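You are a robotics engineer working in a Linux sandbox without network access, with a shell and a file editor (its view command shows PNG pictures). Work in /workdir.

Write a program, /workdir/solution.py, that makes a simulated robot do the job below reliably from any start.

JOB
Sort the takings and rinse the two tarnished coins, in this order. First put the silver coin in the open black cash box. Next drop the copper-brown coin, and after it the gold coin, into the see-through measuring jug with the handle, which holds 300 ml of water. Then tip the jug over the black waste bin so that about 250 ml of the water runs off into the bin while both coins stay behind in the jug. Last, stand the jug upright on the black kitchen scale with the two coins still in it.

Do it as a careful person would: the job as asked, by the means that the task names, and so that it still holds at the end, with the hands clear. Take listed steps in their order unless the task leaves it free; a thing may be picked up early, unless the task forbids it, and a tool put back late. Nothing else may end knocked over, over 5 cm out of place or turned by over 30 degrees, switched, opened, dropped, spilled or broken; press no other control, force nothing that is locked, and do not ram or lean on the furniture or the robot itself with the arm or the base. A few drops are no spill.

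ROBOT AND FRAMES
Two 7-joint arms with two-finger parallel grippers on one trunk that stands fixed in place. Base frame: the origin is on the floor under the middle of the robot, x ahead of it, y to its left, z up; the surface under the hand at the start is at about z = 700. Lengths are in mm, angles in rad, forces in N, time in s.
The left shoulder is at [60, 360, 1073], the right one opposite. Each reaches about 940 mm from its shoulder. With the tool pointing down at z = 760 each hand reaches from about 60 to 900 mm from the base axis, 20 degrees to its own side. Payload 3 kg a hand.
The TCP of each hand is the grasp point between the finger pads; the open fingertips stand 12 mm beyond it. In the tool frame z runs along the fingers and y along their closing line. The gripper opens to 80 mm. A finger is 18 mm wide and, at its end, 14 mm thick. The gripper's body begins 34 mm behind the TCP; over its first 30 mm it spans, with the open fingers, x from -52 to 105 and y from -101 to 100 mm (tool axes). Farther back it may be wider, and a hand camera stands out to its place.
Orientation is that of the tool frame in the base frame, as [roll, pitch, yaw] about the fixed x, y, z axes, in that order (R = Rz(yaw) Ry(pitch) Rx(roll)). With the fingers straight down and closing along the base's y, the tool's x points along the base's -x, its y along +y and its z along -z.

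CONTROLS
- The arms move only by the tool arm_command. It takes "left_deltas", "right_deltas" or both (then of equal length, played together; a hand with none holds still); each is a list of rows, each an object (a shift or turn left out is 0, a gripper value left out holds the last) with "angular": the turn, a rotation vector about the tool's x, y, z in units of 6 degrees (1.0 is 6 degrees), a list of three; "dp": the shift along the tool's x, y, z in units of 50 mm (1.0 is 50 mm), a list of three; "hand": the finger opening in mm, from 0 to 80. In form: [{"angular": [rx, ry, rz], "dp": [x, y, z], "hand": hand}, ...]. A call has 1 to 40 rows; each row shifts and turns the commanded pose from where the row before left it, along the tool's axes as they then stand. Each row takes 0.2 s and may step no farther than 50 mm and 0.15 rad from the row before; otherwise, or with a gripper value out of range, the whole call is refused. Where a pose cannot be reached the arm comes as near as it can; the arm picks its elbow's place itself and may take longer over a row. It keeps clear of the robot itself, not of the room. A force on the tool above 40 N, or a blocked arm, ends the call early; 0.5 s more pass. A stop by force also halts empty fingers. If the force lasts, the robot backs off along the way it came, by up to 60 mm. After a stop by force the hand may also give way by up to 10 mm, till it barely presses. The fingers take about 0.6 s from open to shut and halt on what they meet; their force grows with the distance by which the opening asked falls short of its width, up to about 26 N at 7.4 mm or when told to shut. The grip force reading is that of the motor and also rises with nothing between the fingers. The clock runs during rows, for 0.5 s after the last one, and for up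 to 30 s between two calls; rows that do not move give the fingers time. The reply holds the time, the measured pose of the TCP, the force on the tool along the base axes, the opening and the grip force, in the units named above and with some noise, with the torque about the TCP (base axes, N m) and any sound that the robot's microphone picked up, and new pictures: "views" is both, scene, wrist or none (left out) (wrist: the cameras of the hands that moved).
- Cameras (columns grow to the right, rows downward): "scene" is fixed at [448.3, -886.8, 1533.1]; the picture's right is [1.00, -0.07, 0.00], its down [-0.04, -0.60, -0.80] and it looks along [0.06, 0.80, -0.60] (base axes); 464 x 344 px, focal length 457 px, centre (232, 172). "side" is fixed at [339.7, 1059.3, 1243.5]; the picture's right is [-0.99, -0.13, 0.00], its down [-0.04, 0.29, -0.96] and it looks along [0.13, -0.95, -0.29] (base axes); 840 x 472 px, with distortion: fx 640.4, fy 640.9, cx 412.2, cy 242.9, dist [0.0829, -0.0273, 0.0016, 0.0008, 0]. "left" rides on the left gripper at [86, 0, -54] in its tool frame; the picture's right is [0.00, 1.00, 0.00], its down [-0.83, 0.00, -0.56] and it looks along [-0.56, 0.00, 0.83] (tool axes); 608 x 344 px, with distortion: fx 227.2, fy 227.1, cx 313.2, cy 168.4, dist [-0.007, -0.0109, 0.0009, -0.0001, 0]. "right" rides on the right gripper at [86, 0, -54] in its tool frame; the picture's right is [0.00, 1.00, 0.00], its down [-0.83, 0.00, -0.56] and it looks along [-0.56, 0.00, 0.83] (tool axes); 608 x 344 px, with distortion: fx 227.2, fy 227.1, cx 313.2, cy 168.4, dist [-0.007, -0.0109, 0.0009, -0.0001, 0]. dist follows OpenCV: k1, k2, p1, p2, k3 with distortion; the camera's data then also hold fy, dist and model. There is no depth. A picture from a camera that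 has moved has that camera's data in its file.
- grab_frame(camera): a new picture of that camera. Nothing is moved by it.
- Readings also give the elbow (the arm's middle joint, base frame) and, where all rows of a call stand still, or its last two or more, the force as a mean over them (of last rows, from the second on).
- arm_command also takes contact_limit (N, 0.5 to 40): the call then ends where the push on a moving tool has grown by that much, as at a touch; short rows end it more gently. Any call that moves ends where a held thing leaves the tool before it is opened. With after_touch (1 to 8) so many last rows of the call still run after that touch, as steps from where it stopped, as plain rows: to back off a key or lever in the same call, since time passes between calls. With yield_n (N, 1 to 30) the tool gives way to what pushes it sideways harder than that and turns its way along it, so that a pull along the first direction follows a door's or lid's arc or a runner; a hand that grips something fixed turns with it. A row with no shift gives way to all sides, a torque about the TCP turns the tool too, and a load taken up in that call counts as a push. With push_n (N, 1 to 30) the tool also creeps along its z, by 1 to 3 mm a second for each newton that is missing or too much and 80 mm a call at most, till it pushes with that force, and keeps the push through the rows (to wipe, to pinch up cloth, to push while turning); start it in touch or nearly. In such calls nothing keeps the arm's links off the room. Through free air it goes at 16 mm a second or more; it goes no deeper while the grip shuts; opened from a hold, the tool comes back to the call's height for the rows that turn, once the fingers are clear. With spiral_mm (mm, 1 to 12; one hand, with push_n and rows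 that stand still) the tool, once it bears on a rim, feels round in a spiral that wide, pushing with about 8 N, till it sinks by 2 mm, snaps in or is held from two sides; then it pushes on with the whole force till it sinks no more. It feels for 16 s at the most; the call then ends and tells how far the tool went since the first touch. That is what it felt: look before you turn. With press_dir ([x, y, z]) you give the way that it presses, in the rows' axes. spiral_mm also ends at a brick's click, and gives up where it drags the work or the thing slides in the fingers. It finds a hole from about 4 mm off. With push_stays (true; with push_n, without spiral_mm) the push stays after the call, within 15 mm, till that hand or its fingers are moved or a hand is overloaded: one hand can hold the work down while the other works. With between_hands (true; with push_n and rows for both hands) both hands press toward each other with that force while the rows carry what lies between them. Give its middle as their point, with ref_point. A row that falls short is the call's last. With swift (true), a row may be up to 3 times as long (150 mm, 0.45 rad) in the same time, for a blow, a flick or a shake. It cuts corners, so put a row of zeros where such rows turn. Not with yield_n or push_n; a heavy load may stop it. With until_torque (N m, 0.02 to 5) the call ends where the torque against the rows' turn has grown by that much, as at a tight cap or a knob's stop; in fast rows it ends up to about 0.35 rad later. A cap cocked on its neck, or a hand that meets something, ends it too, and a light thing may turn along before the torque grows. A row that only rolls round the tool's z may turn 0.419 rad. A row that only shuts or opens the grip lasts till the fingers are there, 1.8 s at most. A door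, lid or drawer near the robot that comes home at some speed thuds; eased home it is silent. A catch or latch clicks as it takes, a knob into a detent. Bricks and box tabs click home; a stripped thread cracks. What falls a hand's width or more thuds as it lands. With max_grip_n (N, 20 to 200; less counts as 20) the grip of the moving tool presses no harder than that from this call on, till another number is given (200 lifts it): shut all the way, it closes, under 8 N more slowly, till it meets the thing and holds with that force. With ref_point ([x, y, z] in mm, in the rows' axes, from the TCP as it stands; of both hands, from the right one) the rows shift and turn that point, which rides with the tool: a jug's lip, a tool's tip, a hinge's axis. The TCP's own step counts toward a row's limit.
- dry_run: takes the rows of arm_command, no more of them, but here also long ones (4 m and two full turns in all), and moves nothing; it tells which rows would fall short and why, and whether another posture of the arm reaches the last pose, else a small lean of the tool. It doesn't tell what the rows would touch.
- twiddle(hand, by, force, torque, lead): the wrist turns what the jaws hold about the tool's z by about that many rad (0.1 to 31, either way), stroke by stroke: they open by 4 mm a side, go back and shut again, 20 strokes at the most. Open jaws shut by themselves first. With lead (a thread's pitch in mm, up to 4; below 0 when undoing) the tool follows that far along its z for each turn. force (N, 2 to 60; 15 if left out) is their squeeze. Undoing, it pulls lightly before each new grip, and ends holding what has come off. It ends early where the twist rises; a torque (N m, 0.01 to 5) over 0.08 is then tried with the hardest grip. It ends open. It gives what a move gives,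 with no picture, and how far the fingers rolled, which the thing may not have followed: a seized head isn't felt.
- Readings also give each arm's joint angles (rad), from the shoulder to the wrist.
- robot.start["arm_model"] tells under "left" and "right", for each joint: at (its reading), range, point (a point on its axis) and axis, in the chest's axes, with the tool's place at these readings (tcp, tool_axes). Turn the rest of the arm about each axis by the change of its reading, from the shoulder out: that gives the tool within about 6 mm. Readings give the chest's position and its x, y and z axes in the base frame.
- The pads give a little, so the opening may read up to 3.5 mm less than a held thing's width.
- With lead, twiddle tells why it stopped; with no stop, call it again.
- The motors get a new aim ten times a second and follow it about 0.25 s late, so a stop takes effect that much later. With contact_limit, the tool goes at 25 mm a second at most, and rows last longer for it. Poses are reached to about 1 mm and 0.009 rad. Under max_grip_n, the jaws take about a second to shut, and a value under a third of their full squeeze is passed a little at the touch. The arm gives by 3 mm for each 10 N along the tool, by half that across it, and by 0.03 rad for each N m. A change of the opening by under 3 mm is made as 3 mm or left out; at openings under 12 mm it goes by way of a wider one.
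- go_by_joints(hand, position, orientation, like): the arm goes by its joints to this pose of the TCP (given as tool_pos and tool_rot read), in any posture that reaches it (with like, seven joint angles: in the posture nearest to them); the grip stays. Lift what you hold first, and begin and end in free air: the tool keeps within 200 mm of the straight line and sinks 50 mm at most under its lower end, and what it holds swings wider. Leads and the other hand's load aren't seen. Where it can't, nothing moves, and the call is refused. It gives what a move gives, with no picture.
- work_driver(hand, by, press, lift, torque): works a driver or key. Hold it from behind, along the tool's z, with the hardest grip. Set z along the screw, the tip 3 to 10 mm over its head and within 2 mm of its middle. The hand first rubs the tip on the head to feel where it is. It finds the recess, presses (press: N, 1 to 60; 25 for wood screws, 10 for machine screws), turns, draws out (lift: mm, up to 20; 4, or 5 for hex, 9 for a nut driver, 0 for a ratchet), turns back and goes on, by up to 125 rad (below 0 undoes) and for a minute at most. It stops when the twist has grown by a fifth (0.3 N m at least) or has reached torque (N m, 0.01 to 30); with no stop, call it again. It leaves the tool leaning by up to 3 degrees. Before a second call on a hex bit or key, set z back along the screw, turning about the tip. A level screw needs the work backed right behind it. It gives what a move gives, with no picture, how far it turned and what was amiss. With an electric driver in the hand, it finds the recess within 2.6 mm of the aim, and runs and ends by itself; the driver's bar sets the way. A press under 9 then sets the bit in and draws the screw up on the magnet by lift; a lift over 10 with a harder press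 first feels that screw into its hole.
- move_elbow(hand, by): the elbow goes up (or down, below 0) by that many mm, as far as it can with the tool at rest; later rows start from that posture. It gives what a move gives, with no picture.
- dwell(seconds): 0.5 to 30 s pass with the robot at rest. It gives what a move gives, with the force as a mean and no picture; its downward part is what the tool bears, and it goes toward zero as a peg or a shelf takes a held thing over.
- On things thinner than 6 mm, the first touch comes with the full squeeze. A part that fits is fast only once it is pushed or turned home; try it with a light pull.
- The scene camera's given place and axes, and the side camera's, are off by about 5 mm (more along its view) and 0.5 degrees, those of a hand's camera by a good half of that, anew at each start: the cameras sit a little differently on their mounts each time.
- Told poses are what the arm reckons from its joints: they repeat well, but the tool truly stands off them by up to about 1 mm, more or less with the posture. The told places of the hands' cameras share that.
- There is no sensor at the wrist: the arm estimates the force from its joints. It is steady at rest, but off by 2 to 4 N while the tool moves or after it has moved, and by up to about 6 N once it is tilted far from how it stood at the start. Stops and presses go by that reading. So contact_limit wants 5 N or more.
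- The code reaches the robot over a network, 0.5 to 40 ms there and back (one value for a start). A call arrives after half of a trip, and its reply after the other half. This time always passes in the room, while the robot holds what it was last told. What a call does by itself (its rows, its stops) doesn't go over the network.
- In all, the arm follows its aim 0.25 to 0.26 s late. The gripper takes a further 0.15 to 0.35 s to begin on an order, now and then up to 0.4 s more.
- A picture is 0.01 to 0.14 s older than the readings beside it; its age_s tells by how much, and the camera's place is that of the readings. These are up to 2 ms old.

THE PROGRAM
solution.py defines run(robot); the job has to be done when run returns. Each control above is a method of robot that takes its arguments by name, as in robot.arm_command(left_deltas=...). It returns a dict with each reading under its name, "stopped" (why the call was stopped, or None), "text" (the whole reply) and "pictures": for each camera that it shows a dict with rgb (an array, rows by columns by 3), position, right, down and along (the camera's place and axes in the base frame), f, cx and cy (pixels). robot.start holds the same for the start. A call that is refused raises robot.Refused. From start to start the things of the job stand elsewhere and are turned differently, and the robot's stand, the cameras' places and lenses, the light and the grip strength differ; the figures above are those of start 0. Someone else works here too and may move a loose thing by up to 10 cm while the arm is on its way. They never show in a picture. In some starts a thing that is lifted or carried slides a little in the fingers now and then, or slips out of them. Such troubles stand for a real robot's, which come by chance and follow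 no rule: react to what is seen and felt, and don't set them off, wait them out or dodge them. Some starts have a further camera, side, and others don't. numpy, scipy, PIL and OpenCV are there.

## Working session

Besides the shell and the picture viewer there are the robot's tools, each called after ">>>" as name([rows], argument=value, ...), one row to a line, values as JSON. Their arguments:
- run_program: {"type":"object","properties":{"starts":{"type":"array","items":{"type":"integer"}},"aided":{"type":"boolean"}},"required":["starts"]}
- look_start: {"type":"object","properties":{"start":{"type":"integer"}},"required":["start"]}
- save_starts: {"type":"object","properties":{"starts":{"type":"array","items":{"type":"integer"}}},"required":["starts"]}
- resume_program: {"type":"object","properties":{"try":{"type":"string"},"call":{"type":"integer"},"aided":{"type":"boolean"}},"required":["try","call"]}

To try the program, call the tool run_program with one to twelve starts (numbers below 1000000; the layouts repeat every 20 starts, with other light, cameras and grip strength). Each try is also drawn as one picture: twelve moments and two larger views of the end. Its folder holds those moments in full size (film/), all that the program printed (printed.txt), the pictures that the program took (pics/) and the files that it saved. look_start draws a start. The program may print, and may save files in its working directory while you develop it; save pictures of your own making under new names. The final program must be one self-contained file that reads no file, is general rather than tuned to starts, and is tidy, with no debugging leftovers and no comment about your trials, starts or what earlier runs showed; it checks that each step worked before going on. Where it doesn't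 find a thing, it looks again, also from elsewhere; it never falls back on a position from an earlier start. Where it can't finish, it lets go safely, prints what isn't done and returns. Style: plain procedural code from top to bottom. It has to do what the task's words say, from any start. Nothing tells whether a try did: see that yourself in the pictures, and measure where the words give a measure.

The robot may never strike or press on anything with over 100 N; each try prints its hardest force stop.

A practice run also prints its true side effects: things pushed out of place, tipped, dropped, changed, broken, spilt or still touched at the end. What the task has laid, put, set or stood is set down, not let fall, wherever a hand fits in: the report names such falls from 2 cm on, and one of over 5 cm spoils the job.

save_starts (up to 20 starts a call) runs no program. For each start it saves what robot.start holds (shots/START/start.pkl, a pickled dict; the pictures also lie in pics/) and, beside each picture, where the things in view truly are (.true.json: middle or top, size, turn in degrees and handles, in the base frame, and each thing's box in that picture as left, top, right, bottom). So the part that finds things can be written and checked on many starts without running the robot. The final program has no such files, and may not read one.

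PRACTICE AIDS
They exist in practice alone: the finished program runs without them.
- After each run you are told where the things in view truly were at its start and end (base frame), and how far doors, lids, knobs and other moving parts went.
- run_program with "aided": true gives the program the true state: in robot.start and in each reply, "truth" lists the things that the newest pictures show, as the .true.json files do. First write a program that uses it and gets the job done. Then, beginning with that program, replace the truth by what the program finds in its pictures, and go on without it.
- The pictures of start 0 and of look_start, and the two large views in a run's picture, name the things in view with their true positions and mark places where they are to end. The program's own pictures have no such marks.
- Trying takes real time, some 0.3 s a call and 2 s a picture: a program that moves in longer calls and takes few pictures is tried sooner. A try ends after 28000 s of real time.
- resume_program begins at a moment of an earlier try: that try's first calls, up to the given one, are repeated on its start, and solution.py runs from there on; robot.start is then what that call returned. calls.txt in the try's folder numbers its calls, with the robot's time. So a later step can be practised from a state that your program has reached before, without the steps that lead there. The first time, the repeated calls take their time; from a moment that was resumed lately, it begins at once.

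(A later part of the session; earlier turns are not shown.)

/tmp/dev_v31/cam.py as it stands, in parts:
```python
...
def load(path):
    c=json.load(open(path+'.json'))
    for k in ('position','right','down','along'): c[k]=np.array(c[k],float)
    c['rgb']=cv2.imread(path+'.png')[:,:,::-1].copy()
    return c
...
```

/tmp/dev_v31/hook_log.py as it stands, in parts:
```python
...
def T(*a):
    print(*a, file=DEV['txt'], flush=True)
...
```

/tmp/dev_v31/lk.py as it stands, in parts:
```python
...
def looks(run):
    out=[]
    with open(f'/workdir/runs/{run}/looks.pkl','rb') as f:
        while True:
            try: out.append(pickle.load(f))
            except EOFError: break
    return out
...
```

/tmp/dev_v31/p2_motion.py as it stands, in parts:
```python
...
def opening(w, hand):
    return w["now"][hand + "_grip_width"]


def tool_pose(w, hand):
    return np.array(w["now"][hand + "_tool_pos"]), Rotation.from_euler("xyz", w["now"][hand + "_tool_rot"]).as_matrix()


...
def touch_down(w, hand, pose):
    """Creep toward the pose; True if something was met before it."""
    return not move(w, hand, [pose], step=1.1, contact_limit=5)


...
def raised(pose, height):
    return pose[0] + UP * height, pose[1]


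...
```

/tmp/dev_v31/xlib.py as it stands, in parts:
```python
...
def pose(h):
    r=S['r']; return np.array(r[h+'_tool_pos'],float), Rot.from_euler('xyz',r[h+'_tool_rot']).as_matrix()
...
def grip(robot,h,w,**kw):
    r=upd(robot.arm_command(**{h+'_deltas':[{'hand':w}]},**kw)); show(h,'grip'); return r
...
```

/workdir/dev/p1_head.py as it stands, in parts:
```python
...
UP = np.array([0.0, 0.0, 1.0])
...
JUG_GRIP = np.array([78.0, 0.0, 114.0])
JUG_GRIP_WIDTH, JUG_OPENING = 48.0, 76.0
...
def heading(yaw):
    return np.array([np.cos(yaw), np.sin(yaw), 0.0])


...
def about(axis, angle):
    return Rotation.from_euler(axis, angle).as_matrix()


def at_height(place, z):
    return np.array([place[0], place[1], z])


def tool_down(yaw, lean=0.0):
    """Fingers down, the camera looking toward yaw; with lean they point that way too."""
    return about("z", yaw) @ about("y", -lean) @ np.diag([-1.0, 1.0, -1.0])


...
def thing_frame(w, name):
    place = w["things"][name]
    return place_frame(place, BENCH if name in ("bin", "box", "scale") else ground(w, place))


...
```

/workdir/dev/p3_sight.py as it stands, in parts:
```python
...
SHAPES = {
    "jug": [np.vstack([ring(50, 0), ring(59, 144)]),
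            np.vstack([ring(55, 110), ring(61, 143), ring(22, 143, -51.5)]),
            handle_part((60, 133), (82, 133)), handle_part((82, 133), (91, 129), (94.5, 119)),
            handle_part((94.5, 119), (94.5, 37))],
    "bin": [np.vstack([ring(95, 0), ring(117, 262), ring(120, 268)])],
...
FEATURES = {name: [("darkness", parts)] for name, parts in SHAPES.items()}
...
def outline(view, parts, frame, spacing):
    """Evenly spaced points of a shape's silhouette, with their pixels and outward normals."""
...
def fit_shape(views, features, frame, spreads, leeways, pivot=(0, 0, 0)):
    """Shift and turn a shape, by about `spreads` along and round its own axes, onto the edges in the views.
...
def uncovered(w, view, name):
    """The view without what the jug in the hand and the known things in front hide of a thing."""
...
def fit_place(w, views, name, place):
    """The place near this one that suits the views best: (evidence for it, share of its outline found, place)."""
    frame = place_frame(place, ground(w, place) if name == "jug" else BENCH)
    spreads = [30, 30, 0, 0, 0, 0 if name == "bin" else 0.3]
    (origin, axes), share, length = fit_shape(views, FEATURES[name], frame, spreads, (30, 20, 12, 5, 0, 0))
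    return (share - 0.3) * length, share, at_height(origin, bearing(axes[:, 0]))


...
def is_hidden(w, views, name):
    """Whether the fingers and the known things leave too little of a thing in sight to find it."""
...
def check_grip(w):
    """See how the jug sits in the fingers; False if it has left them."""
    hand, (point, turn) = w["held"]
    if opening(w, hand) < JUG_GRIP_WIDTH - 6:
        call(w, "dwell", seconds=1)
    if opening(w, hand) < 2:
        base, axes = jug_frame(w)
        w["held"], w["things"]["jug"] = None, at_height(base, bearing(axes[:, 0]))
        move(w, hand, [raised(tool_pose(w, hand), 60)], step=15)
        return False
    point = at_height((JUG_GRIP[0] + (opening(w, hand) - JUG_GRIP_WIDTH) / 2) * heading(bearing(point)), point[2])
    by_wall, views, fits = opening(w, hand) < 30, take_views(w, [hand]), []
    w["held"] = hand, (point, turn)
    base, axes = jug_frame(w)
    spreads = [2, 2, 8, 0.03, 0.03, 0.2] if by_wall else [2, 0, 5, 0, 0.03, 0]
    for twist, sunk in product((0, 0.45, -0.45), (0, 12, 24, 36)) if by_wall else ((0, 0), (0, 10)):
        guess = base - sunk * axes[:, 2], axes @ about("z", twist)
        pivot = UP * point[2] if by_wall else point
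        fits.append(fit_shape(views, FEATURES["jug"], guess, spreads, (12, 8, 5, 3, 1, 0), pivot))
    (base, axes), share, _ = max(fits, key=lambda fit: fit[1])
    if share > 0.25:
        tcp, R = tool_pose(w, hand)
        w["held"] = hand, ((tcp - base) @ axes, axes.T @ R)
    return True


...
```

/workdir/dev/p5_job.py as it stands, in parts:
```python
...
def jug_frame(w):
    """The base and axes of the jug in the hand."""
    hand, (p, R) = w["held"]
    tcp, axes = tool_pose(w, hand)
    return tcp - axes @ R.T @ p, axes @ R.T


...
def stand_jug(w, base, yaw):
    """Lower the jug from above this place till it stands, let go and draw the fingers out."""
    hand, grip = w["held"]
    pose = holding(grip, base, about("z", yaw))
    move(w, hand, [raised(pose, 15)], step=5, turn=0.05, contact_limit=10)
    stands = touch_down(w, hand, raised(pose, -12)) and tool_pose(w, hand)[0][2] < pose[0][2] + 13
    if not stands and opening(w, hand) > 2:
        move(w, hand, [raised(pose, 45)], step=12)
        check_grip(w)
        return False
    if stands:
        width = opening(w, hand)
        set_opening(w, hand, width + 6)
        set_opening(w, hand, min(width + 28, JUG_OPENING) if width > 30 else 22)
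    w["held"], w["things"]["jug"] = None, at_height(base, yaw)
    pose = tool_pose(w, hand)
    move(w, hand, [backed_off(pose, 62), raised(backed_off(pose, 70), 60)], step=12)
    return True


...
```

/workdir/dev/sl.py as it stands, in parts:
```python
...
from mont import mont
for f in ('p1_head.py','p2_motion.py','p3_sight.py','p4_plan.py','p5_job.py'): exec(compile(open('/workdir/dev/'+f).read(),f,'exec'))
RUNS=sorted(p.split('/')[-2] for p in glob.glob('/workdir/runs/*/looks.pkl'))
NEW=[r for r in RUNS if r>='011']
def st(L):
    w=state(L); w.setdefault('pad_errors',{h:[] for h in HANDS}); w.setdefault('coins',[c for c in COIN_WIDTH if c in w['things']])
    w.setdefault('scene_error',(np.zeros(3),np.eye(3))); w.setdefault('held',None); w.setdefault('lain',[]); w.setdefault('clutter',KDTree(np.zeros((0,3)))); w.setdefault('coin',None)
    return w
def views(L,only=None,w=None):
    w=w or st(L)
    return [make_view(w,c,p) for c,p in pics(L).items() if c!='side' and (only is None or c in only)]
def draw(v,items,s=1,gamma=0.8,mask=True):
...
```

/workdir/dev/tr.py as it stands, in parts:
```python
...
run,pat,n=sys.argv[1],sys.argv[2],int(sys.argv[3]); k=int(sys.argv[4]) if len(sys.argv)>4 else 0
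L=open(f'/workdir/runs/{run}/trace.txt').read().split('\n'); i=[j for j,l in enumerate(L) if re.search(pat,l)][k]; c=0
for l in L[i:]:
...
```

View /workdir/v/m1.png

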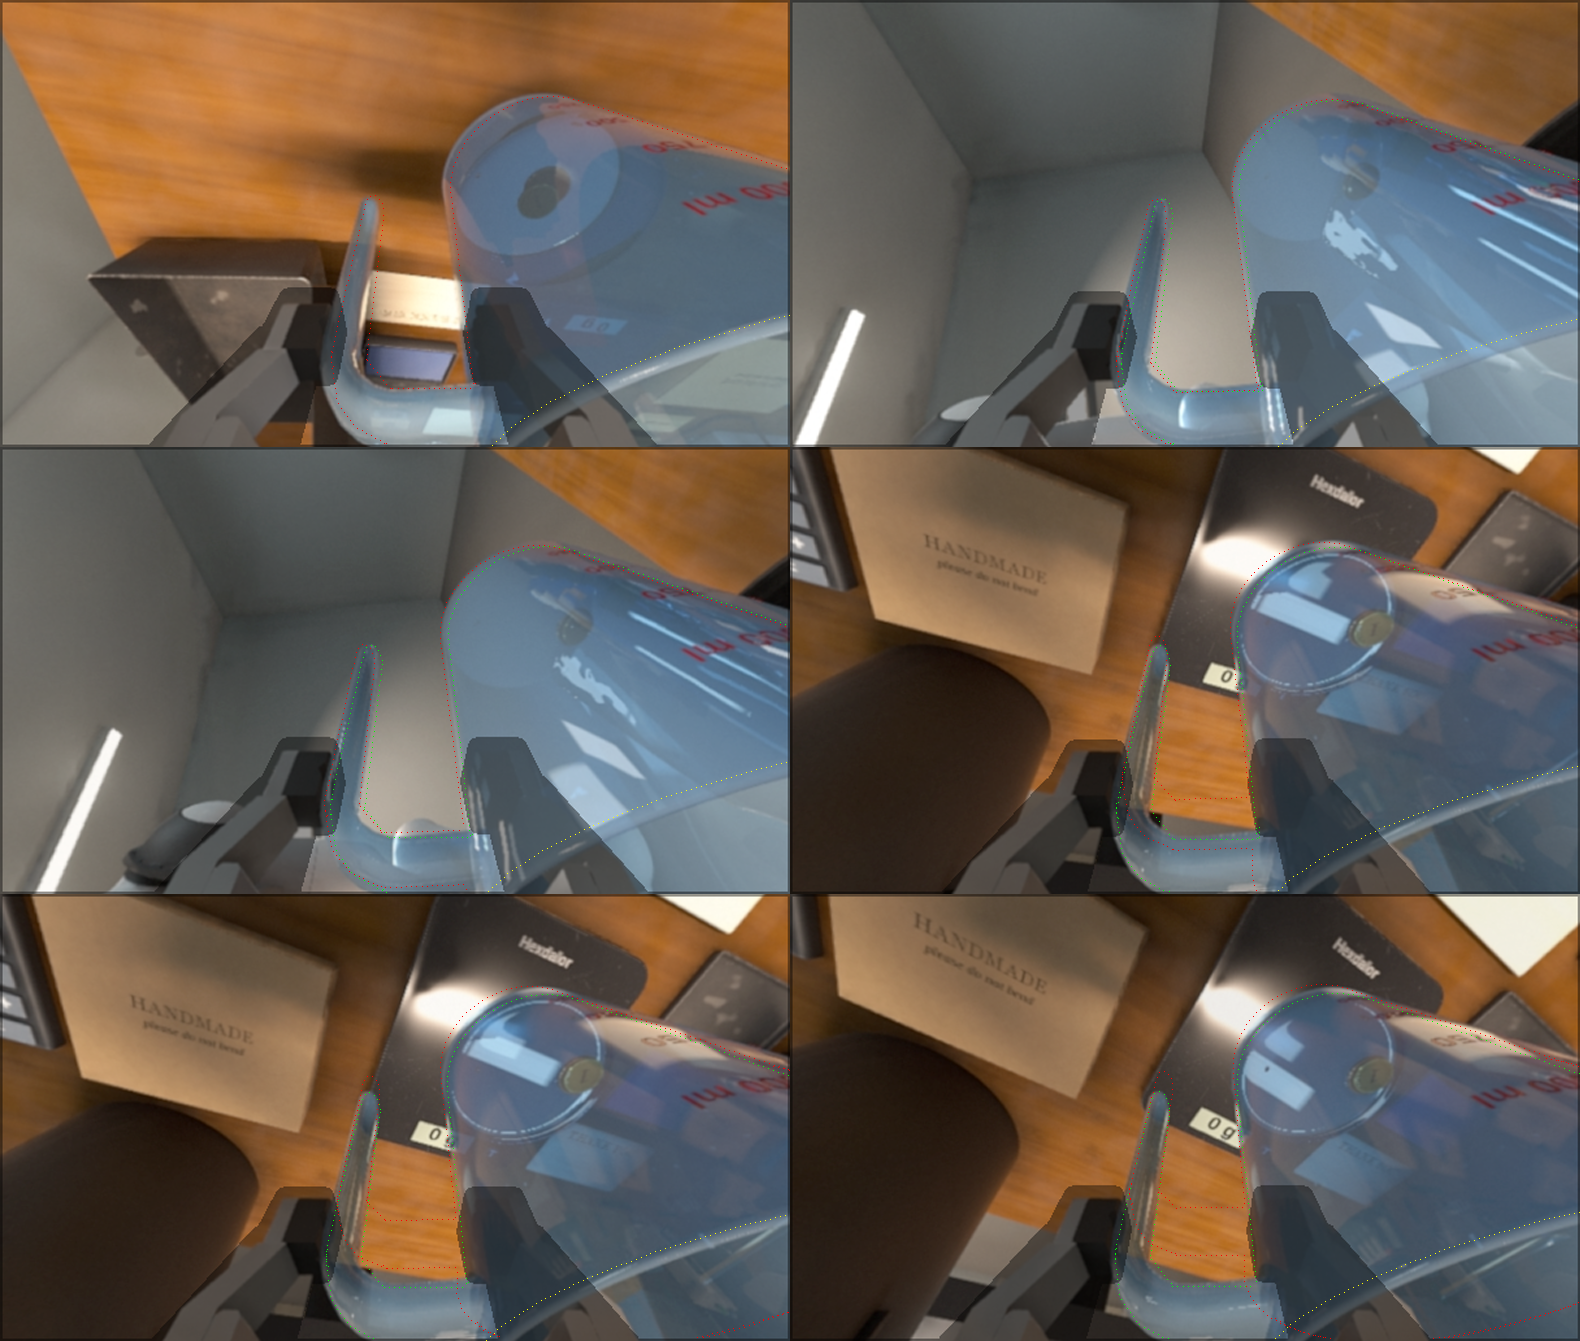

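```bash
cd /workdir/dev; cat > m2.py <<'E'
from sl import *
from multiprocessing import Pool
cv2.setNumThreads(1)
NOM=[about('y',l)@tool_down(s*np.pi/2) for l in (0,0.09,0.17,0.24) for s in (1,-1)]
def job(run):
    data=[]
    Ls=looks(run); nom=None
    for i,L in enumerate(Ls):
        if L['tag']!='check_grip': continue
        w=st(L); h=w['held'][0]
        if opening(w,h)<2: continue
        m=min(NOM,key=lambda R:np.abs(R-w['held'][1][1]).sum())
        first=np.abs(m-w['held'][1][1]).sum()<1e-9 and abs(w['held'][1][0][2]-JUG_GRIP[2])<1e-9
        if first or nom is None: nom=m
        t=L['raw'].get('jug')
        if t is not None and abs(t['when']-w['now']['time_s'])>0.3: t=None
        v=views(L,[h],w)[0]
        v={k:v[k] for k in('camera','position','axes','focal','centre','rgb','free','blueness','lightness')}; v['rgb']=np.uint8(v['rgb'])
        data.append((run,i,first,{k:w[k] for k in('now','held')},v,nom,t))
    return data
if __name__=='__main__':
    with Pool(4) as p: D=sum(p.map(job,NEW),[])
    pickle.dump(D,open('/tmp/grips2.pkl','wb')); print(len(D),sum(d[6] is not None for d in D))
    for d in D:
        run,i,first,w,v,nom,t=d; h=w['held'][0]
        if t is None: continue
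        b,a=jug_frame(dict(w,held=(h,(JUG_GRIP,nom))))
        off=(b+a@[14.2,0,72.5]-t['centre'])@a
        if off[2]>6 or opening(w,h)<44: print(run,i,opening(w,h),off,t['tilt'],w['held'][1][0]-JUG_GRIP)
E
nproc; time python3 m2.py
```

```text
2
351 351
011_start42 30 47.0 [-4.77  1.89 11.3 ] 48 [-0.5   1.56  0.5 ]
011_start42 31 47.0 [-4.87  1.08 12.13] 62 [-0.5   0.22  5.05]
011_start42 32 47.0 [-4.12  0.64 12.36] 72 [-0.5  -0.89  6.53]
011_start42 33 47.0 [-4.94  1.05 12.06] 77 [-0.5  -1.46  6.02]
011_start42 34 46.4 [-4.33  1.66 13.1 ] 1 [-0.8   1.8   7.85]
017_start65 28 47.8 [-3.55 -0.16 10.05] 3 [-0.1   0.   -0.34]
017_start65 31 47.8 [-4.13  0.51  9.95] 47 [-0.1  0.   4.3]
017_start65 32 47.8 [-4.08 -0.05  9.53] 62 [-0.1  0.   4.3]
017_start65 33 47.8 [-3.17  0.21  9.63] 72 [-0.1  0.   3.9]
017_start65 34 47.7 [-3.86  0.18 10.21] 78 [-0.15  0.    3.69]
017_start65 35 47.7 [-4.59 -0.15 10.03] 1 [-0.15  0.    3.79]
017_start69 23 4.8 [-23.16  -6.64  29.63] 1 [-21.6   0.   -1.3]
017_start69 24 2.9 [-25.94  -6.96  40.65] 3 [-22.55   0.     0.22]
017_start69 25 2.9 [-25.17  -8.    37.79] 3 [-22.55  -0.     0.04]
017_start69 26 2.9 [-25.55  -8.24  36.76] 3 [-22.55  -0.    -0.34]
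017_start69 27 2.9 [-24.66  -8.52  33.09] 2 [-22.55  -0.    -0.22]
017_start69 28 2.9 [-24.18  -8.66  33.61] 3 [-22.55  -0.     0.96]
017_start69 29 2.9 [-23.61  -9.35  28.59] 4 [-22.55  -0.     0.3 ]
017_start69 30 2.9 [-24.27  -8.42  28.88] 3 [-22.55  -0.    -0.16]
017_start69 31 2.9 [-23.87  -9.3   23.95] 3 [-22.55  -0.     0.07]
017_start69 32 2.9 [-23.16  -9.19  24.17] 3 [-22.55  -0.    -0.3 ]
017_start69 33 2.9 [-23.66  -8.95  24.22] 0 [-22.55  -0.    -1.63]
017_start69 34 2.9 [-23.74  -8.87  23.7 ] 1 [-22.55  -0.    -0.24]
017_start69 35 2.9 [-23.36  -9.17  24.16] 2 [-22.55  -0.     0.7 ]
017_start69 36 2.9 [-23.55  -8.38  24.24] 2 [-22.55  -0.     2.96]
017_start69 45 47.7 [-4.42 -0.15 10.86] 2 [-0.15 -0.   -0.29]
017_start69 48 47.7 [-4.02 -0.02 10.8 ] 47 [-0.15 -0.    4.75]
017_start69 49 47.7 [-4.16  0.75 10.32] 62 [-0.15  0.    5.61]
017_start69 50 47.7 [-4.18  0.26 10.68] 72 [-0.15  0.    6.16]
017_start69 51 47.7 [-3.83 -0.27 10.71] 78 [-0.15  0.    6.52]
017_start69 52 45.8 [-3.74 -0.84 20.13] 1 [-1.1   0.    6.18]
019_start76 23 47.2 [-4.11 -0.21 10.95] 3 [ 0.65  0.   -0.92]
019_start76 26 46.8 [-3.94 -1.01 13.55] 46 [0.68 0.   5.73]
019_start76 27 46.8 [-4.34 -0.65 13.61] 62 [-0.2   0.    7.02]
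019_start76 28 46.8 [-3.56 -1.09 13.9 ] 72 [-0.82  0.    6.51]
019_start76 29 46.8 [-4.08 -0.57 13.69] 77 [-0.6   0.    6.51]
019_start76 30 46.4 [-3.51 -1.18 15.43] 1 [-0.6   0.    6.51]
020_start78 119 47.8 [-2.79 -0.99  6.21] 63 [-0.7  -0.    0.78]
020_start78 122 46.8 [-3.71 -1.15 12.06] 0 [-1.32 -0.    1.69]
020_start82 27 47.9 [-4.81  0.69  8.17] 2 [-0.76  0.    0.36]
020_start82 30 47.9 [-4.48  0.88  8.14] 46 [-0.29  0.    2.18]
020_start82 31 47.9 [-4.26  0.58  7.44] 63 [-1.48 -0.    1.13]
020_start82 32 47.8 [-4.23  0.64  7.95] 73 [-0.51 -0.    2.14]
020_start82 33 47.8 [-4.91  0.72  8.41] 78 [-1.09 -0.    2.78]
020_start82 34 47.8 [-4.85  0.34  7.85] 0 [-0.76 -0.    3.26]
020_start84 31 24.5 [-97.34  22.36 103.04] 1 [-2.78 -0.    0.41]
020_start84 47 47.6 [-4.79  1.69  8.92] 1 [-1.06  0.    2.48]
020_start86 26 47.7 [-4.18 -0.63  6.73] 49 [-1.21  0.    1.39]
020_start86 27 47.7 [-3.98 -0.43  7.32] 63 [-1.85 -0.    3.75]
020_start86 28 47.7 [-3.66 -0.3   7.32] 72 [-1.88 -0.    3.89]
020_start86 29 47.7 [-4.21  0.07  7.06] 78 [-2.25 -0.    4.26]
020_start86 30 47.1 [-3.92 -1.14 10.5 ] 0 [-2.05 -0.    4.42]
020_start90 42 47.3 [-3.64 -1.02  8.91] 1 [-2.18 -0.    1.15]
030_start104 50 46.2 [-4.47 -1.53 14.07] 1 [-0.31  0.   -1.86]
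033_start128 30 46.8 [-3.54 -0.86  7.27] 1 [-2.7  -0.    3.28]
033_start131 49 47.6 [-4.73 -0.01  6.29] 0 [-2.14 -0.   -2.23]
real	0m15.386s
user	0m13.925s
sys	0m8.707s
```

```bash
cd /workdir/dev; cat > m3.py <<'E'
from sl import *
from multiprocessing import Pool
cv2.setNumThreads(1)
D=pickle.load(open('/tmp/grips2.pkl','rb'))
def job(k):
    run,i,first,w,v,nom,t=D[k]; h=w['held'][0]
    if opening(w,h)<40: return None
    point=at_height((JUG_GRIP[0]+(opening(w,h)-JUG_GRIP_WIDTH)/2)*heading(0),JUG_GRIP[2])
    b,a=jug_frame(dict(w,held=(h,(point,nom)))); true=((b+a@[14.2,0,72.5]-t['centre'])@a)[2]
    out=[]; tcp=tool_pose(w,h)[0]
    for s in (0,5,10,15,20,25):
        (bb,aa),share,length=fit_shape([v],FEATURES['jug'],(b-s*a[:,2],a),[2,0,5,0,0.03,0],(12,8,5,3,1,0),point)
        (b2,a2),share2,length2=fit_shape([v],FEATURES['jug'],(b-s*a[:,2],a),[2,0,5,0,0.03,0],(4,3,2,1,0),point)
        out.append((((tcp-bb)@aa)[2]-114,share,length,np.degrees(Rotation.from_matrix(a.T@aa).as_rotvec()[1]),((tcp-b2)@a2)[2]-114,share2,length2,np.degrees(Rotation.from_matrix(a.T@a2).as_rotvec()[1])))
    return run,i,true,np.array(out),np.degrees(np.arccos(min(1,a[2,2]))),t['tilt']
if __name__=='__main__':
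    with Pool(2) as p: R=[r for r in p.map(job,range(len(D))) if r]
    pickle.dump(R,open('/tmp/m3.pkl','wb'))
E
time python3 m3.py; cat > m4.py <<'E'
import pickle,numpy as np
np.set_printoptions(precision=2,suppress=True,linewidth=200)
R=pickle.load(open('/tmp/m3.pkl','rb'))
true=np.array([r[2] for r in R]); print(len(R),np.percentile(true,[1,10,50,90,99]))
for off in (0,4):
  for idx in ([0,2],[0,2,4],[0,1,2,3,4,5]):
    for nm,f in (('share',lambda o:o[:,1]),('sum',lambda o:o[:,1]*(o[:,2]+40)),('ev',lambda o:(o[:,1]-0.3)*o[:,2]),('share-c',lambda o:o[:,1]-o[:,0]/300),('sum/c',lambda o:o[:,1]*(o[:,2]+40)*(1-np.abs(o[:,0])/300))):
        e=np.array([(lambda o:o[np.argmax(f(o)),0])(r[3][idx][:,off:off+4]) for r in R])-true
        print(off,idx,nm,np.percentile(e,[0,1,5,50,95,99,100]))
for r in R:
    if r[0]=='039_start206' and r[1]<200 and R.index(r)%4==0: print(r[1],r[2]); print(r[3])
E
python3 m4.py | head -80
```

```text
336 [-2.79  1.8   3.64  7.38 13.83]
0 [0, 2] share [-8.58 -6.9  -5.99 -3.8   0.22  1.91  9.64]
0 [0, 2] sum [-7.76 -6.7  -5.78 -3.16 14.83 15.56 15.79]
0 [0, 2] ev [-8.58 -6.9  -5.96 -3.78  0.34  3.19  9.64]
0 [0, 2] share-c [-10.12  -8.45  -6.01  -3.85  -0.05   1.76   3.37]
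0 [0, 2] sum/c [-7.76 -6.83 -5.81 -3.69  1.73  9.43 14.18]
0 [0, 2, 4] share [-8.58 -6.9  -5.99 -3.8   0.22  1.91  9.64]
0 [0, 2, 4] sum [-7.76 -6.68 -5.71 -2.56 16.33 19.7  21.84]
0 [0, 2, 4] ev [-8.58 -6.9  -5.96 -3.78  0.34  3.19  9.64]
0 [0, 2, 4] share-c [-10.12  -8.45  -6.01  -3.85  -0.05   1.76   3.37]
0 [0, 2, 4] sum/c [-7.76 -6.83 -5.78 -3.65  3.28 11.66 21.84]
0 [0, 1, 2, 3, 4, 5] share [-8.58 -7.19 -6.01 -3.8   0.34  3.38  9.64]
0 [0, 1, 2, 3, 4, 5] sum [-8.13 -6.79 -5.59 -2.26 16.33 23.25 26.55]
0 [0, 1, 2, 3, 4, 5] ev [-8.58 -7.19 -5.99 -3.73  0.6   4.02  9.64]
0 [0, 1, 2, 3, 4, 5] share-c [-8.71 -7.72 -6.06 -3.81 -0.05  1.79  4.17]
0 [0, 1, 2, 3, 4, 5] sum/c [-8.13 -6.79 -5.71 -3.58  3.73 12.07 21.84]
4 [0, 2] share [-8.1  -7.17 -5.98 -3.8  -0.16  2.12  4.02]
4 [0, 2] sum [-8.1  -6.81 -5.71 -3.63  3.89  9.43 13.9 ]
4 [0, 2] ev [-8.1  -7.07 -5.87 -3.73  0.39  6.17  9.14]
4 [0, 2] share-c [-15.86  -8.06  -6.15  -3.86  -0.4    2.12   4.02]
4 [0, 2] sum/c [-8.1  -6.81 -5.8  -3.68  1.56  8.15 13.9 ]
4 [0, 2, 4] share [-8.1  -7.03 -5.97 -3.8  -0.16  2.12  4.02]
4 [0, 2, 4] sum [-8.1  -6.72 -5.67 -2.53 16.5  17.04 18.23]
4 [0, 2, 4] ev [-8.1  -6.81 -5.84 -3.73  0.39  6.17  9.14]
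4 [0, 2, 4] share-c [-15.86  -8.02  -6.05  -3.86  -0.4    2.12   4.02]
4 [0, 2, 4] sum/c [-8.1  -6.72 -5.76 -3.66  3.63 11.21 17.57]
4 [0, 1, 2, 3, 4, 5] share [-8.1  -7.17 -5.98 -3.8   0.49  3.96  5.25]
4 [0, 1, 2, 3, 4, 5] sum [-8.1  -6.8  -5.33 -2.05 16.38 18.29 23.1 ]
4 [0, 1, 2, 3, 4, 5] ev [-8.1  -7.07 -5.84 -3.71  1.4   4.94  8.86]
4 [0, 1, 2, 3, 4, 5] share-c [-8.1  -7.4  -6.01 -3.84  0.15  3.31  4.35]
4 [0, 1, 2, 3, 4, 5] sum/c [-8.1  -6.8  -5.6  -3.56  3.89 11.07 23.1 ]
112 3.0056369628456663
[[   0.19    0.43 1016.     -0.96    0.23    0.42 1024.     -0.99]
 [   0.53    0.43 1028.     -0.94    0.57    0.42 1036.     -0.95]
 [   1.21    0.38 1112.     -0.93    9.84    0.28 1108.     -0.66]
 [  17.88    0.21 1280.     -0.35   14.31    0.26 1128.     -0.1 ]
 [  23.13    0.21 1564.     -0.56   22.24    0.22 1544.     -0.36]
 [  27.97    0.21 1592.     -0.75   24.15    0.21 1592.     -0.28]]
117 3.4899223623461264
[[  -0.61    0.49 1004.     -0.58   -0.52    0.49 1004.     -0.4 ]
 [  -0.37    0.5  1000.     -0.27   -0.32    0.49 1008.     -0.26]
 [  15.5     0.3  1176.     -0.2     7.98    0.34 1128.     -0.66]
 [  22.2     0.28 1420.      0.17   19.23    0.28 1320.     -0.25]
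 [  23.87    0.28 1524.      0.66   22.75    0.27 1452.      0.33]
 [  25.02    0.27 1532.      0.82   25.05    0.28 1540.      1.04]]
123 3.2352630403922884
[[  -0.62    0.46 1004.     -0.38   -0.47    0.46 1004.     -0.14]
 [  -0.37    0.45 1012.     -0.23   -0.25    0.45 1012.     -0.02]
 [  10.88    0.28 1124.     -0.35    9.01    0.32 1124.     -0.48]
 [  21.52    0.27 1436.      0.13   20.7     0.26 1384.     -0.02]
 [  24.36    0.24 1540.      0.9    21.88    0.27 1404.      0.32]
 [  27.12    0.23 1636.      0.9    26.45    0.23 1584.      1.32]]
128 3.9390766353108377
[[  -0.97    0.54 1016.     -1.68   -0.98    0.54 1008.     -1.67]
 [  -0.83    0.54 1020.     -1.62   -0.77    0.54 1000.     -1.64]
 [  18.54    0.44 1316.     -1.03   11.09    0.42 1108.     -1.06]
 [  18.81    0.43 1320.     -0.97   18.89    0.42 1332.     -0.94]
 [  19.11    0.43 1356.     -0.97   19.12    0.42 1376.     -0.92]
 [  22.85    0.34 1516.     -0.52   22.61    0.35 1456.      0.17]]
132 3.6770068259424615
[[  -0.95    0.55 1012.     -1.8    -0.95    0.55 1020.     -1.79]
 [  -0.78    0.55 1024.     -1.77   -0.69    0.55 1012.     -1.72]
 [  18.96    0.42 1316.     -0.87   11.14    0.43 1112.     -1.12]
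 [  19.28    0.4  1364.     -0.82   19.34    0.4  1368.     -0.76]
 [  19.6     0.4  1388.     -0.71   19.64    0.41 1376.     -0.68]
 [  26.37    0.31 1580.     -0.93   23.51    0.33 1500.      0.31]]
136 3.718158880954013
[[  -0.88    0.53 1004.     -1.69   -0.87    0.53 1008.     -1.68]
 [  -0.68    0.53 1016.     -1.61   -0.66    0.53 1016.     -1.63]
 [  18.76    0.4  1336.     -0.94   12.32    0.41 1120.     -0.99]
 [  19.23    0.4  1372.     -0.92   19.16    0.41 1348.     -0.91]
 [  19.59    0.4  1380.     -0.84   19.57    0.4  1376.     -0.84]
 [  24.92    0.31 1596.     -0.87   23.51    0.33 1540.      0.26]]
140 3.607977364812141
[[  -1.01    0.53 1012.     -1.75   -0.99    0.53 1020.     -1.67]
 [  -0.82    0.53 1024.     -1.65   -0.78    0.53 1008.     -1.64]
 [  18.61    0.42 1316.     -0.95   12.17    0.41 1120.     -1.03]
 [  19.04    0.41 1368.     -0.93   19.04    0.41 1364.     -0.87]
 [  19.38    0.41 1360.     -0.86   19.43    0.41 1376.     -0.75]
 [  25.86    0.31 1596.     -1.04   23.38    0.33 1508.      0.24]]
real	0m52.307s
user	1m38.613s
sys	0m0.772s
Exception ignored on flushing sys.stdout:
BrokenPipeError: [Errno 32] Broken pipe
```

```bash
cd /workdir/dev; for r in 202 204; do echo == $r; grep -n -B7 -A2 "left the tool" ../runs/039_start$r/trace.txt | sed 's/ q \[[^]]*\]//' | cut -c1-290 | tail -11; done; echo; grep -c "left the tool" ../runs/0[123]*/trace.txt | grep -v ":0" | tr '\n' ' ' | sed 's/..\/runs\///g; s/\/trace.txt//g'
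```

```text
== 202
176-204 393.4 move<reach<touch_coin<pick_up_coin right 1 [423.0, 53.6, 719.6] [3.142, 0.098, -3.14] F [0.2, 0.1, -0.8] w 41.9  
177-205 395.9 move<touch_down<touch_coin<pick_up_coin right 14 [423.6, 54.2, 713.3] [3.142, 0.098, -3.14] F [0.2, 0.1, -1.3] w 41.9 stopped in row 9 (right hand): the force on the tool changed by as much as was asked; the commanded pose now lies on the row's line, as far along as the tool 
178-206 397.5 set_opening<pick_up_coin<move_coin<run right 1 [424.0, 53.4, 713.5] [3.14, 0.1, -3.14] F [0.2, 0.4, -1.6] w 24.2  
179-   TRUTH copper moved [421.  53.] -> [418.  54.] [418.0, 54.0, 712.0] 34.0 0
180-207 398.8 move<pick_up_coin<move_coin<run right 4 [422.1, 53.6, 724.3] [3.14, 0.1, -3.14] F [0.8, 0.8, -1.8] w 24.2  
181-208 400.1 move<pick_up_coin<move_coin<run right 4 [419.0, 54.5, 757.4] [-3.135, 0.103, 3.136] F [1.0, 0.1, -1.1] w 24.2  
182-   TRUTH copper moved [416.  55.] -> [170. 349.] [170.0, 349.0, 48.0] 49.0 130
183:209 402.1 move<reach<deliver_coin<move_coin right 11 [424.7, 126.0, 823.2] [-3.138, 0.108, -2.983] F [0.7, 1.6, -0.8] w 0.0 stopped in row 6 (right hand): the held thing left the tool; the commanded pose is now the measured one 
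184-   TRUTH copper moved [170. 349.] -> [ 79. 441.] [79.0, 441.0, 1.0] 39.0 0
185-210 403.2 set_opening<coin_arrived<coin_arrived<move_coin right 1 [424.3, 126.4, 823.2] [-3.138, 0.108, -2.983] F [0.5, 1.6, -0.5] w 42.4  
== 204
--
433-476 936.8 move<reach<touch_coin<pick_up_coin left 1 [493.3, 184.1, 719.7] [3.142, 0.002, -0.522] F [-0.5, -1.0, 1.8] w 41.8  
434-477 937.5 move<reach<touch_coin<pick_up_coin left 1 [494.3, 183.3, 718.8] [3.142, 0.002, -0.522] F [-0.7, -1.1, 1.6] w 41.8  
435-478 939.9 move<touch_down<touch_coin<pick_up_coin left 14 [494.3, 183.1, 711.9] [3.142, -0.007, -0.531] F [-0.7, -1.0, 1.5] w 41.8 stopped in row 9 (left hand): the force on the tool changed by as much as was asked; the commanded pose now lies on the row's line, as far along as the too
436-479 941.6 set_opening<pick_up_coin<move_coin<run left 1 [494.3, 183.1, 712.0] [3.142, -0.007, -0.531] F [-0.9, -1.1, 1.5] w 21.2  
437-480 943.1 move<pick_up_coin<move_coin<run left 5 [493.8, 184.8, 724.4] [3.135, 0.004, -0.522] F [0.5, -0.5, 1.2] w 21.2  
438-481 944.4 move<pick_up_coin<move_coin<run left 4 [493.8, 183.4, 756.5] [-3.14, 0.0, -0.522] F [-0.4, -1.0, 0.9] w 21.2  
439-   TRUTH gold moved [494. 184.] -> [260. 391.] [260.0, 391.0, 389.0] 154.0 120
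440:482 954.2 move<reach<deliver_coin<move_coin left 40 [576.9, 323.9, 999.9] [-3.126, -1.147, -2.614] F [-0.5, -2.1, 0.4] w 0.0 stopped in row 40 (left hand): the held thing left the tool; the commanded pose is now the measured one 
441-   TRUTH gold moved [260. 391.] -> [ -92. 1813.] [-92.0, 1813.0, 12.0] -79.0 80
442-483 955.5 set_opening<coin_arrived<coin_arrived<move_coin left 1 [576.6, 323.4, 1000.1] [-3.124, -1.147, -2.616] F [-0.8, -3.0, 0.2] w 42.0  

010_start22:1 010_start26:2 010_start31:1 010_start36:2 011_start42:1 011_start50:2 017_start69:1 019_start78:1 019_start79:1 019_start80:1 020_start78:1 020_start82:2 020_start84:4 020_start90:2 021_start2:1 030_start104:5 033_start131:5 036_start131:1 038_start202:1 038_start203:4 039_start202:1 039_start204:4 
```

```bash
cd /workdir/dev; cat > /tmp/ed.py <<'E'
import re
def sub(f,a,b):
    s=open(f).read(); assert s.count(a)==1,(f,a,s.count(a)); open(f,'w').write(s.replace(a,b))
sub('p3_sight.py','''    base, axes = jug_frame(w)
    spreads = [2, 2, 8, 0.03, 0.03, 0.2] if by_wall else [2, 0, 5, 0, 0.03, 0]
    for twist, sunk in product((0, 0.45, -0.45), (0, 12, 24, 36)) if by_wall else ((0, 0), (0, 10)):
        guess = base - sunk * axes[:, 2], axes @ about("z", twist)
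        pivot = UP * point[2] if by_wall else point
        fits.append(fit_shape(views, FEATURES["jug"], guess, spreads, (12, 8, 5, 3, 1, 0), pivot))
    (base, axes), share, _ = max(fits, key=lambda fit: fit[1])
    if share > 0.25:
        tcp, R = tool_pose(w, hand)
        w["held"] = hand, ((tcp - base) @ axes, axes.T @ R)
    return True
''','''    (base, axes), (tcp, R) = jug_frame(w), tool_pose(w, hand)
    spreads, pivot = ([2, 2, 8, 0.03, 0.03, 0.2], UP * point[2]) if by_wall else ([2, 0, 5, 0, 0.03, 0], point)
    for twist, sunk in product((0, 0.45, -0.45), (0, 12, 24, 36)) if by_wall else product((0,), (0, 8, 16)):
        guess = base + (point[2] - JUG_GRIP[2] - sunk) * axes[:, 2], axes @ about("z", twist)
        (origin, turned), share, _ = fit_shape(views, FEATURES["jug"], guess, spreads, (12, 8, 5, 3, 1, 0), pivot)
        seat = (tcp - origin) @ turned
        if share > 0.25:
            fits.append((share - abs(seat[2] - (point[2] if by_wall else JUG_GRIP[2])) / 400, (seat, turned.T @ R)))
    if fits:
        w["held"] = hand, max(fits, key=lambda fit: fit[0])[1]
    return True
''')
sub('p5_job.py','''    stands = touch_down(w, hand, raised(pose, -12)) and tool_pose(w, hand)[0][2] < pose[0][2] + 13
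''','''    lowest = raised(pose, -12 - max(0, grip[0][2] - JUG_GRIP[2]))
    stands = touch_down(w, hand, lowest) and tool_pose(w, hand)[0][2] < pose[0][2] + 13
''')
E
python3 /tmp/ed.py
cat > m5.py <<'E'
from sl import *
from multiprocessing import Pool
cv2.setNumThreads(1)
D=pickle.load(open('/tmp/grips2.pkl','rb'))
def call(*a,**k): pass
def job(run):
    global take_views
    out=[]; held=None
    for r,i,first,w0,v,nom,t in D:
        if r!=run: continue
        w=dict(w0); h=w['held'][0]
        if first or held is None or held[0]!=h or np.abs(held[1][1]-w0['held'][1][1]).sum()>2: held=(h,(JUG_GRIP,nom))
        w['held']=held; take_views=lambda w,c:[v]
        check_grip(w); held=w['held']; b,a=jug_frame(w)
        out.append((run,i,opening(w,h),(b+a@[14.2,0,72.5]-t['centre'])@a,np.degrees(np.arccos(min(1,a[2,2])))-t['tilt'],held[1][0]-JUG_GRIP))
    return out
if __name__=='__main__':
    with Pool(2) as p: R=sum(p.map(job,sorted({d[0] for d in D})),[])
    N=[r for r in R if r[2]>40]
    print(np.percentile([r[3] for r in N],[0,1,5,50,95,99,100],axis=0).T, np.percentile([r[4] for r in N],[0,1,5,50,95,99,100]))
    for r in R:
        if r[2]<40 or abs(r[3][2]-3.6)>4.5: print(*r)
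E
python3 m5.py; grep -n -A1 -B6 "^[0-9]* [0-9.]* .*<survey" ../runs/039_start207/trace.txt | grep -B6 -A1 "check\|PINCH" | sed 's/ q \[[^]]*\]//' | cut -c1-200 | head -0
```

```text
multiprocessing.pool.RemoteTraceback: 
"""
Traceback (most recent call last):
  File "/workdir/dev/m5.py", line 14, in job
    check_grip(w); held=w['held']; b,a=jug_frame(w)
    ~~~~~~~~~~^^^
  File "p3_sight.py", line 522, in check_grip
    by_wall, views, fits = opening(w, hand) < 30, take_views(w, [hand]), []
                                                  ~~~~~~~~~~^^^^^^^^^^^
  File "p3_sight.py", line 445, in take_views
    return [make_view(w, camera, call(w, "grab_frame", camera=camera)["pictures"][camera]) for camera in cameras]
                                 ~~~~^^^^^^^^^^^^^^^^^^^^^^^^^^^^^^^^
  File "p2_motion.py", line 141, in call
    reply = getattr(w["robot"], control)(**arguments)
                    ~^^^^^^^^^
KeyError: 'robot'
"""

The above exception was the direct cause of the following exception:

Traceback (most recent call last):
  File "/workdir/dev/m5.py", line 18, in <module>
    with Pool(2) as p: R=sum(p.map(job,sorted({d[0] for d in D})),[])
                             ~~~~~^^^^^^^^^^^^^^^^^^^^^^^^^^^^^^^
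KeyError: 'robot'
```

```bash
cd /workdir/dev; cat > m6.py <<'E'
from sl import *
Ls=looks('039_start207'); ims=[]
for i,L in enumerate(Ls[:-1]):
    if L['tag']=='check_place' and Ls[i+1]['tag']=='survey':
        w=st(L); V=views(L); print(i,L['name'],w['things'][L['name']],L['truth'][L['name']], is_hidden(w,V,L['name']))
        U=[uncovered(w,v,'jug') for v in V]
        print(fit_place(w,U,'jug',w['things']['jug']),[fit_place(w,[u],'jug',w['things']['jug'])[:2] for u in U],[len(outline(u,SHAPES['jug'],thing_frame(w,'jug'),4.0)[0]) for u in U])
        ims.append(np.hstack([draw(v,[(SHAPES['jug'],thing_frame(w,'jug'),(0,255,0))],1) for v in U]))
cv2.imwrite('/workdir/v/m1.png',np.vstack(ims))
E
python3 m6.py
```

```text
35 jug [513.47  -5.32  -0.16] [513.97  -5.78  -0.16] False
(np.float64(180.07444588302525), np.float64(0.4406831608461135), array([512.69,  -5.71,  -0.17])) [(np.float64(36.81478318873027), np.float64(0.38144863537329704)), (np.float64(130.2233969540695), np.float64(0.6742051636611193)), (np.float64(114.42313179955318), np.float64(0.5487459386946808))] [81, 63, 100]
56 jug [514.41  -7.34  -0.12] [513.97  -5.78  -0.16] False
(np.float64(129.44661386336952), np.float64(0.41941569544591284), array([512.98,  -4.65,  -0.19])) [(np.float64(-120.2660585020423), np.float64(0.03392464933176482)), (np.float64(147.5051891441531), np.float64(0.7143404189442503)), (np.float64(82.70612573112713), np.float64(0.5912187525743913))] [78, 66, 60]
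```

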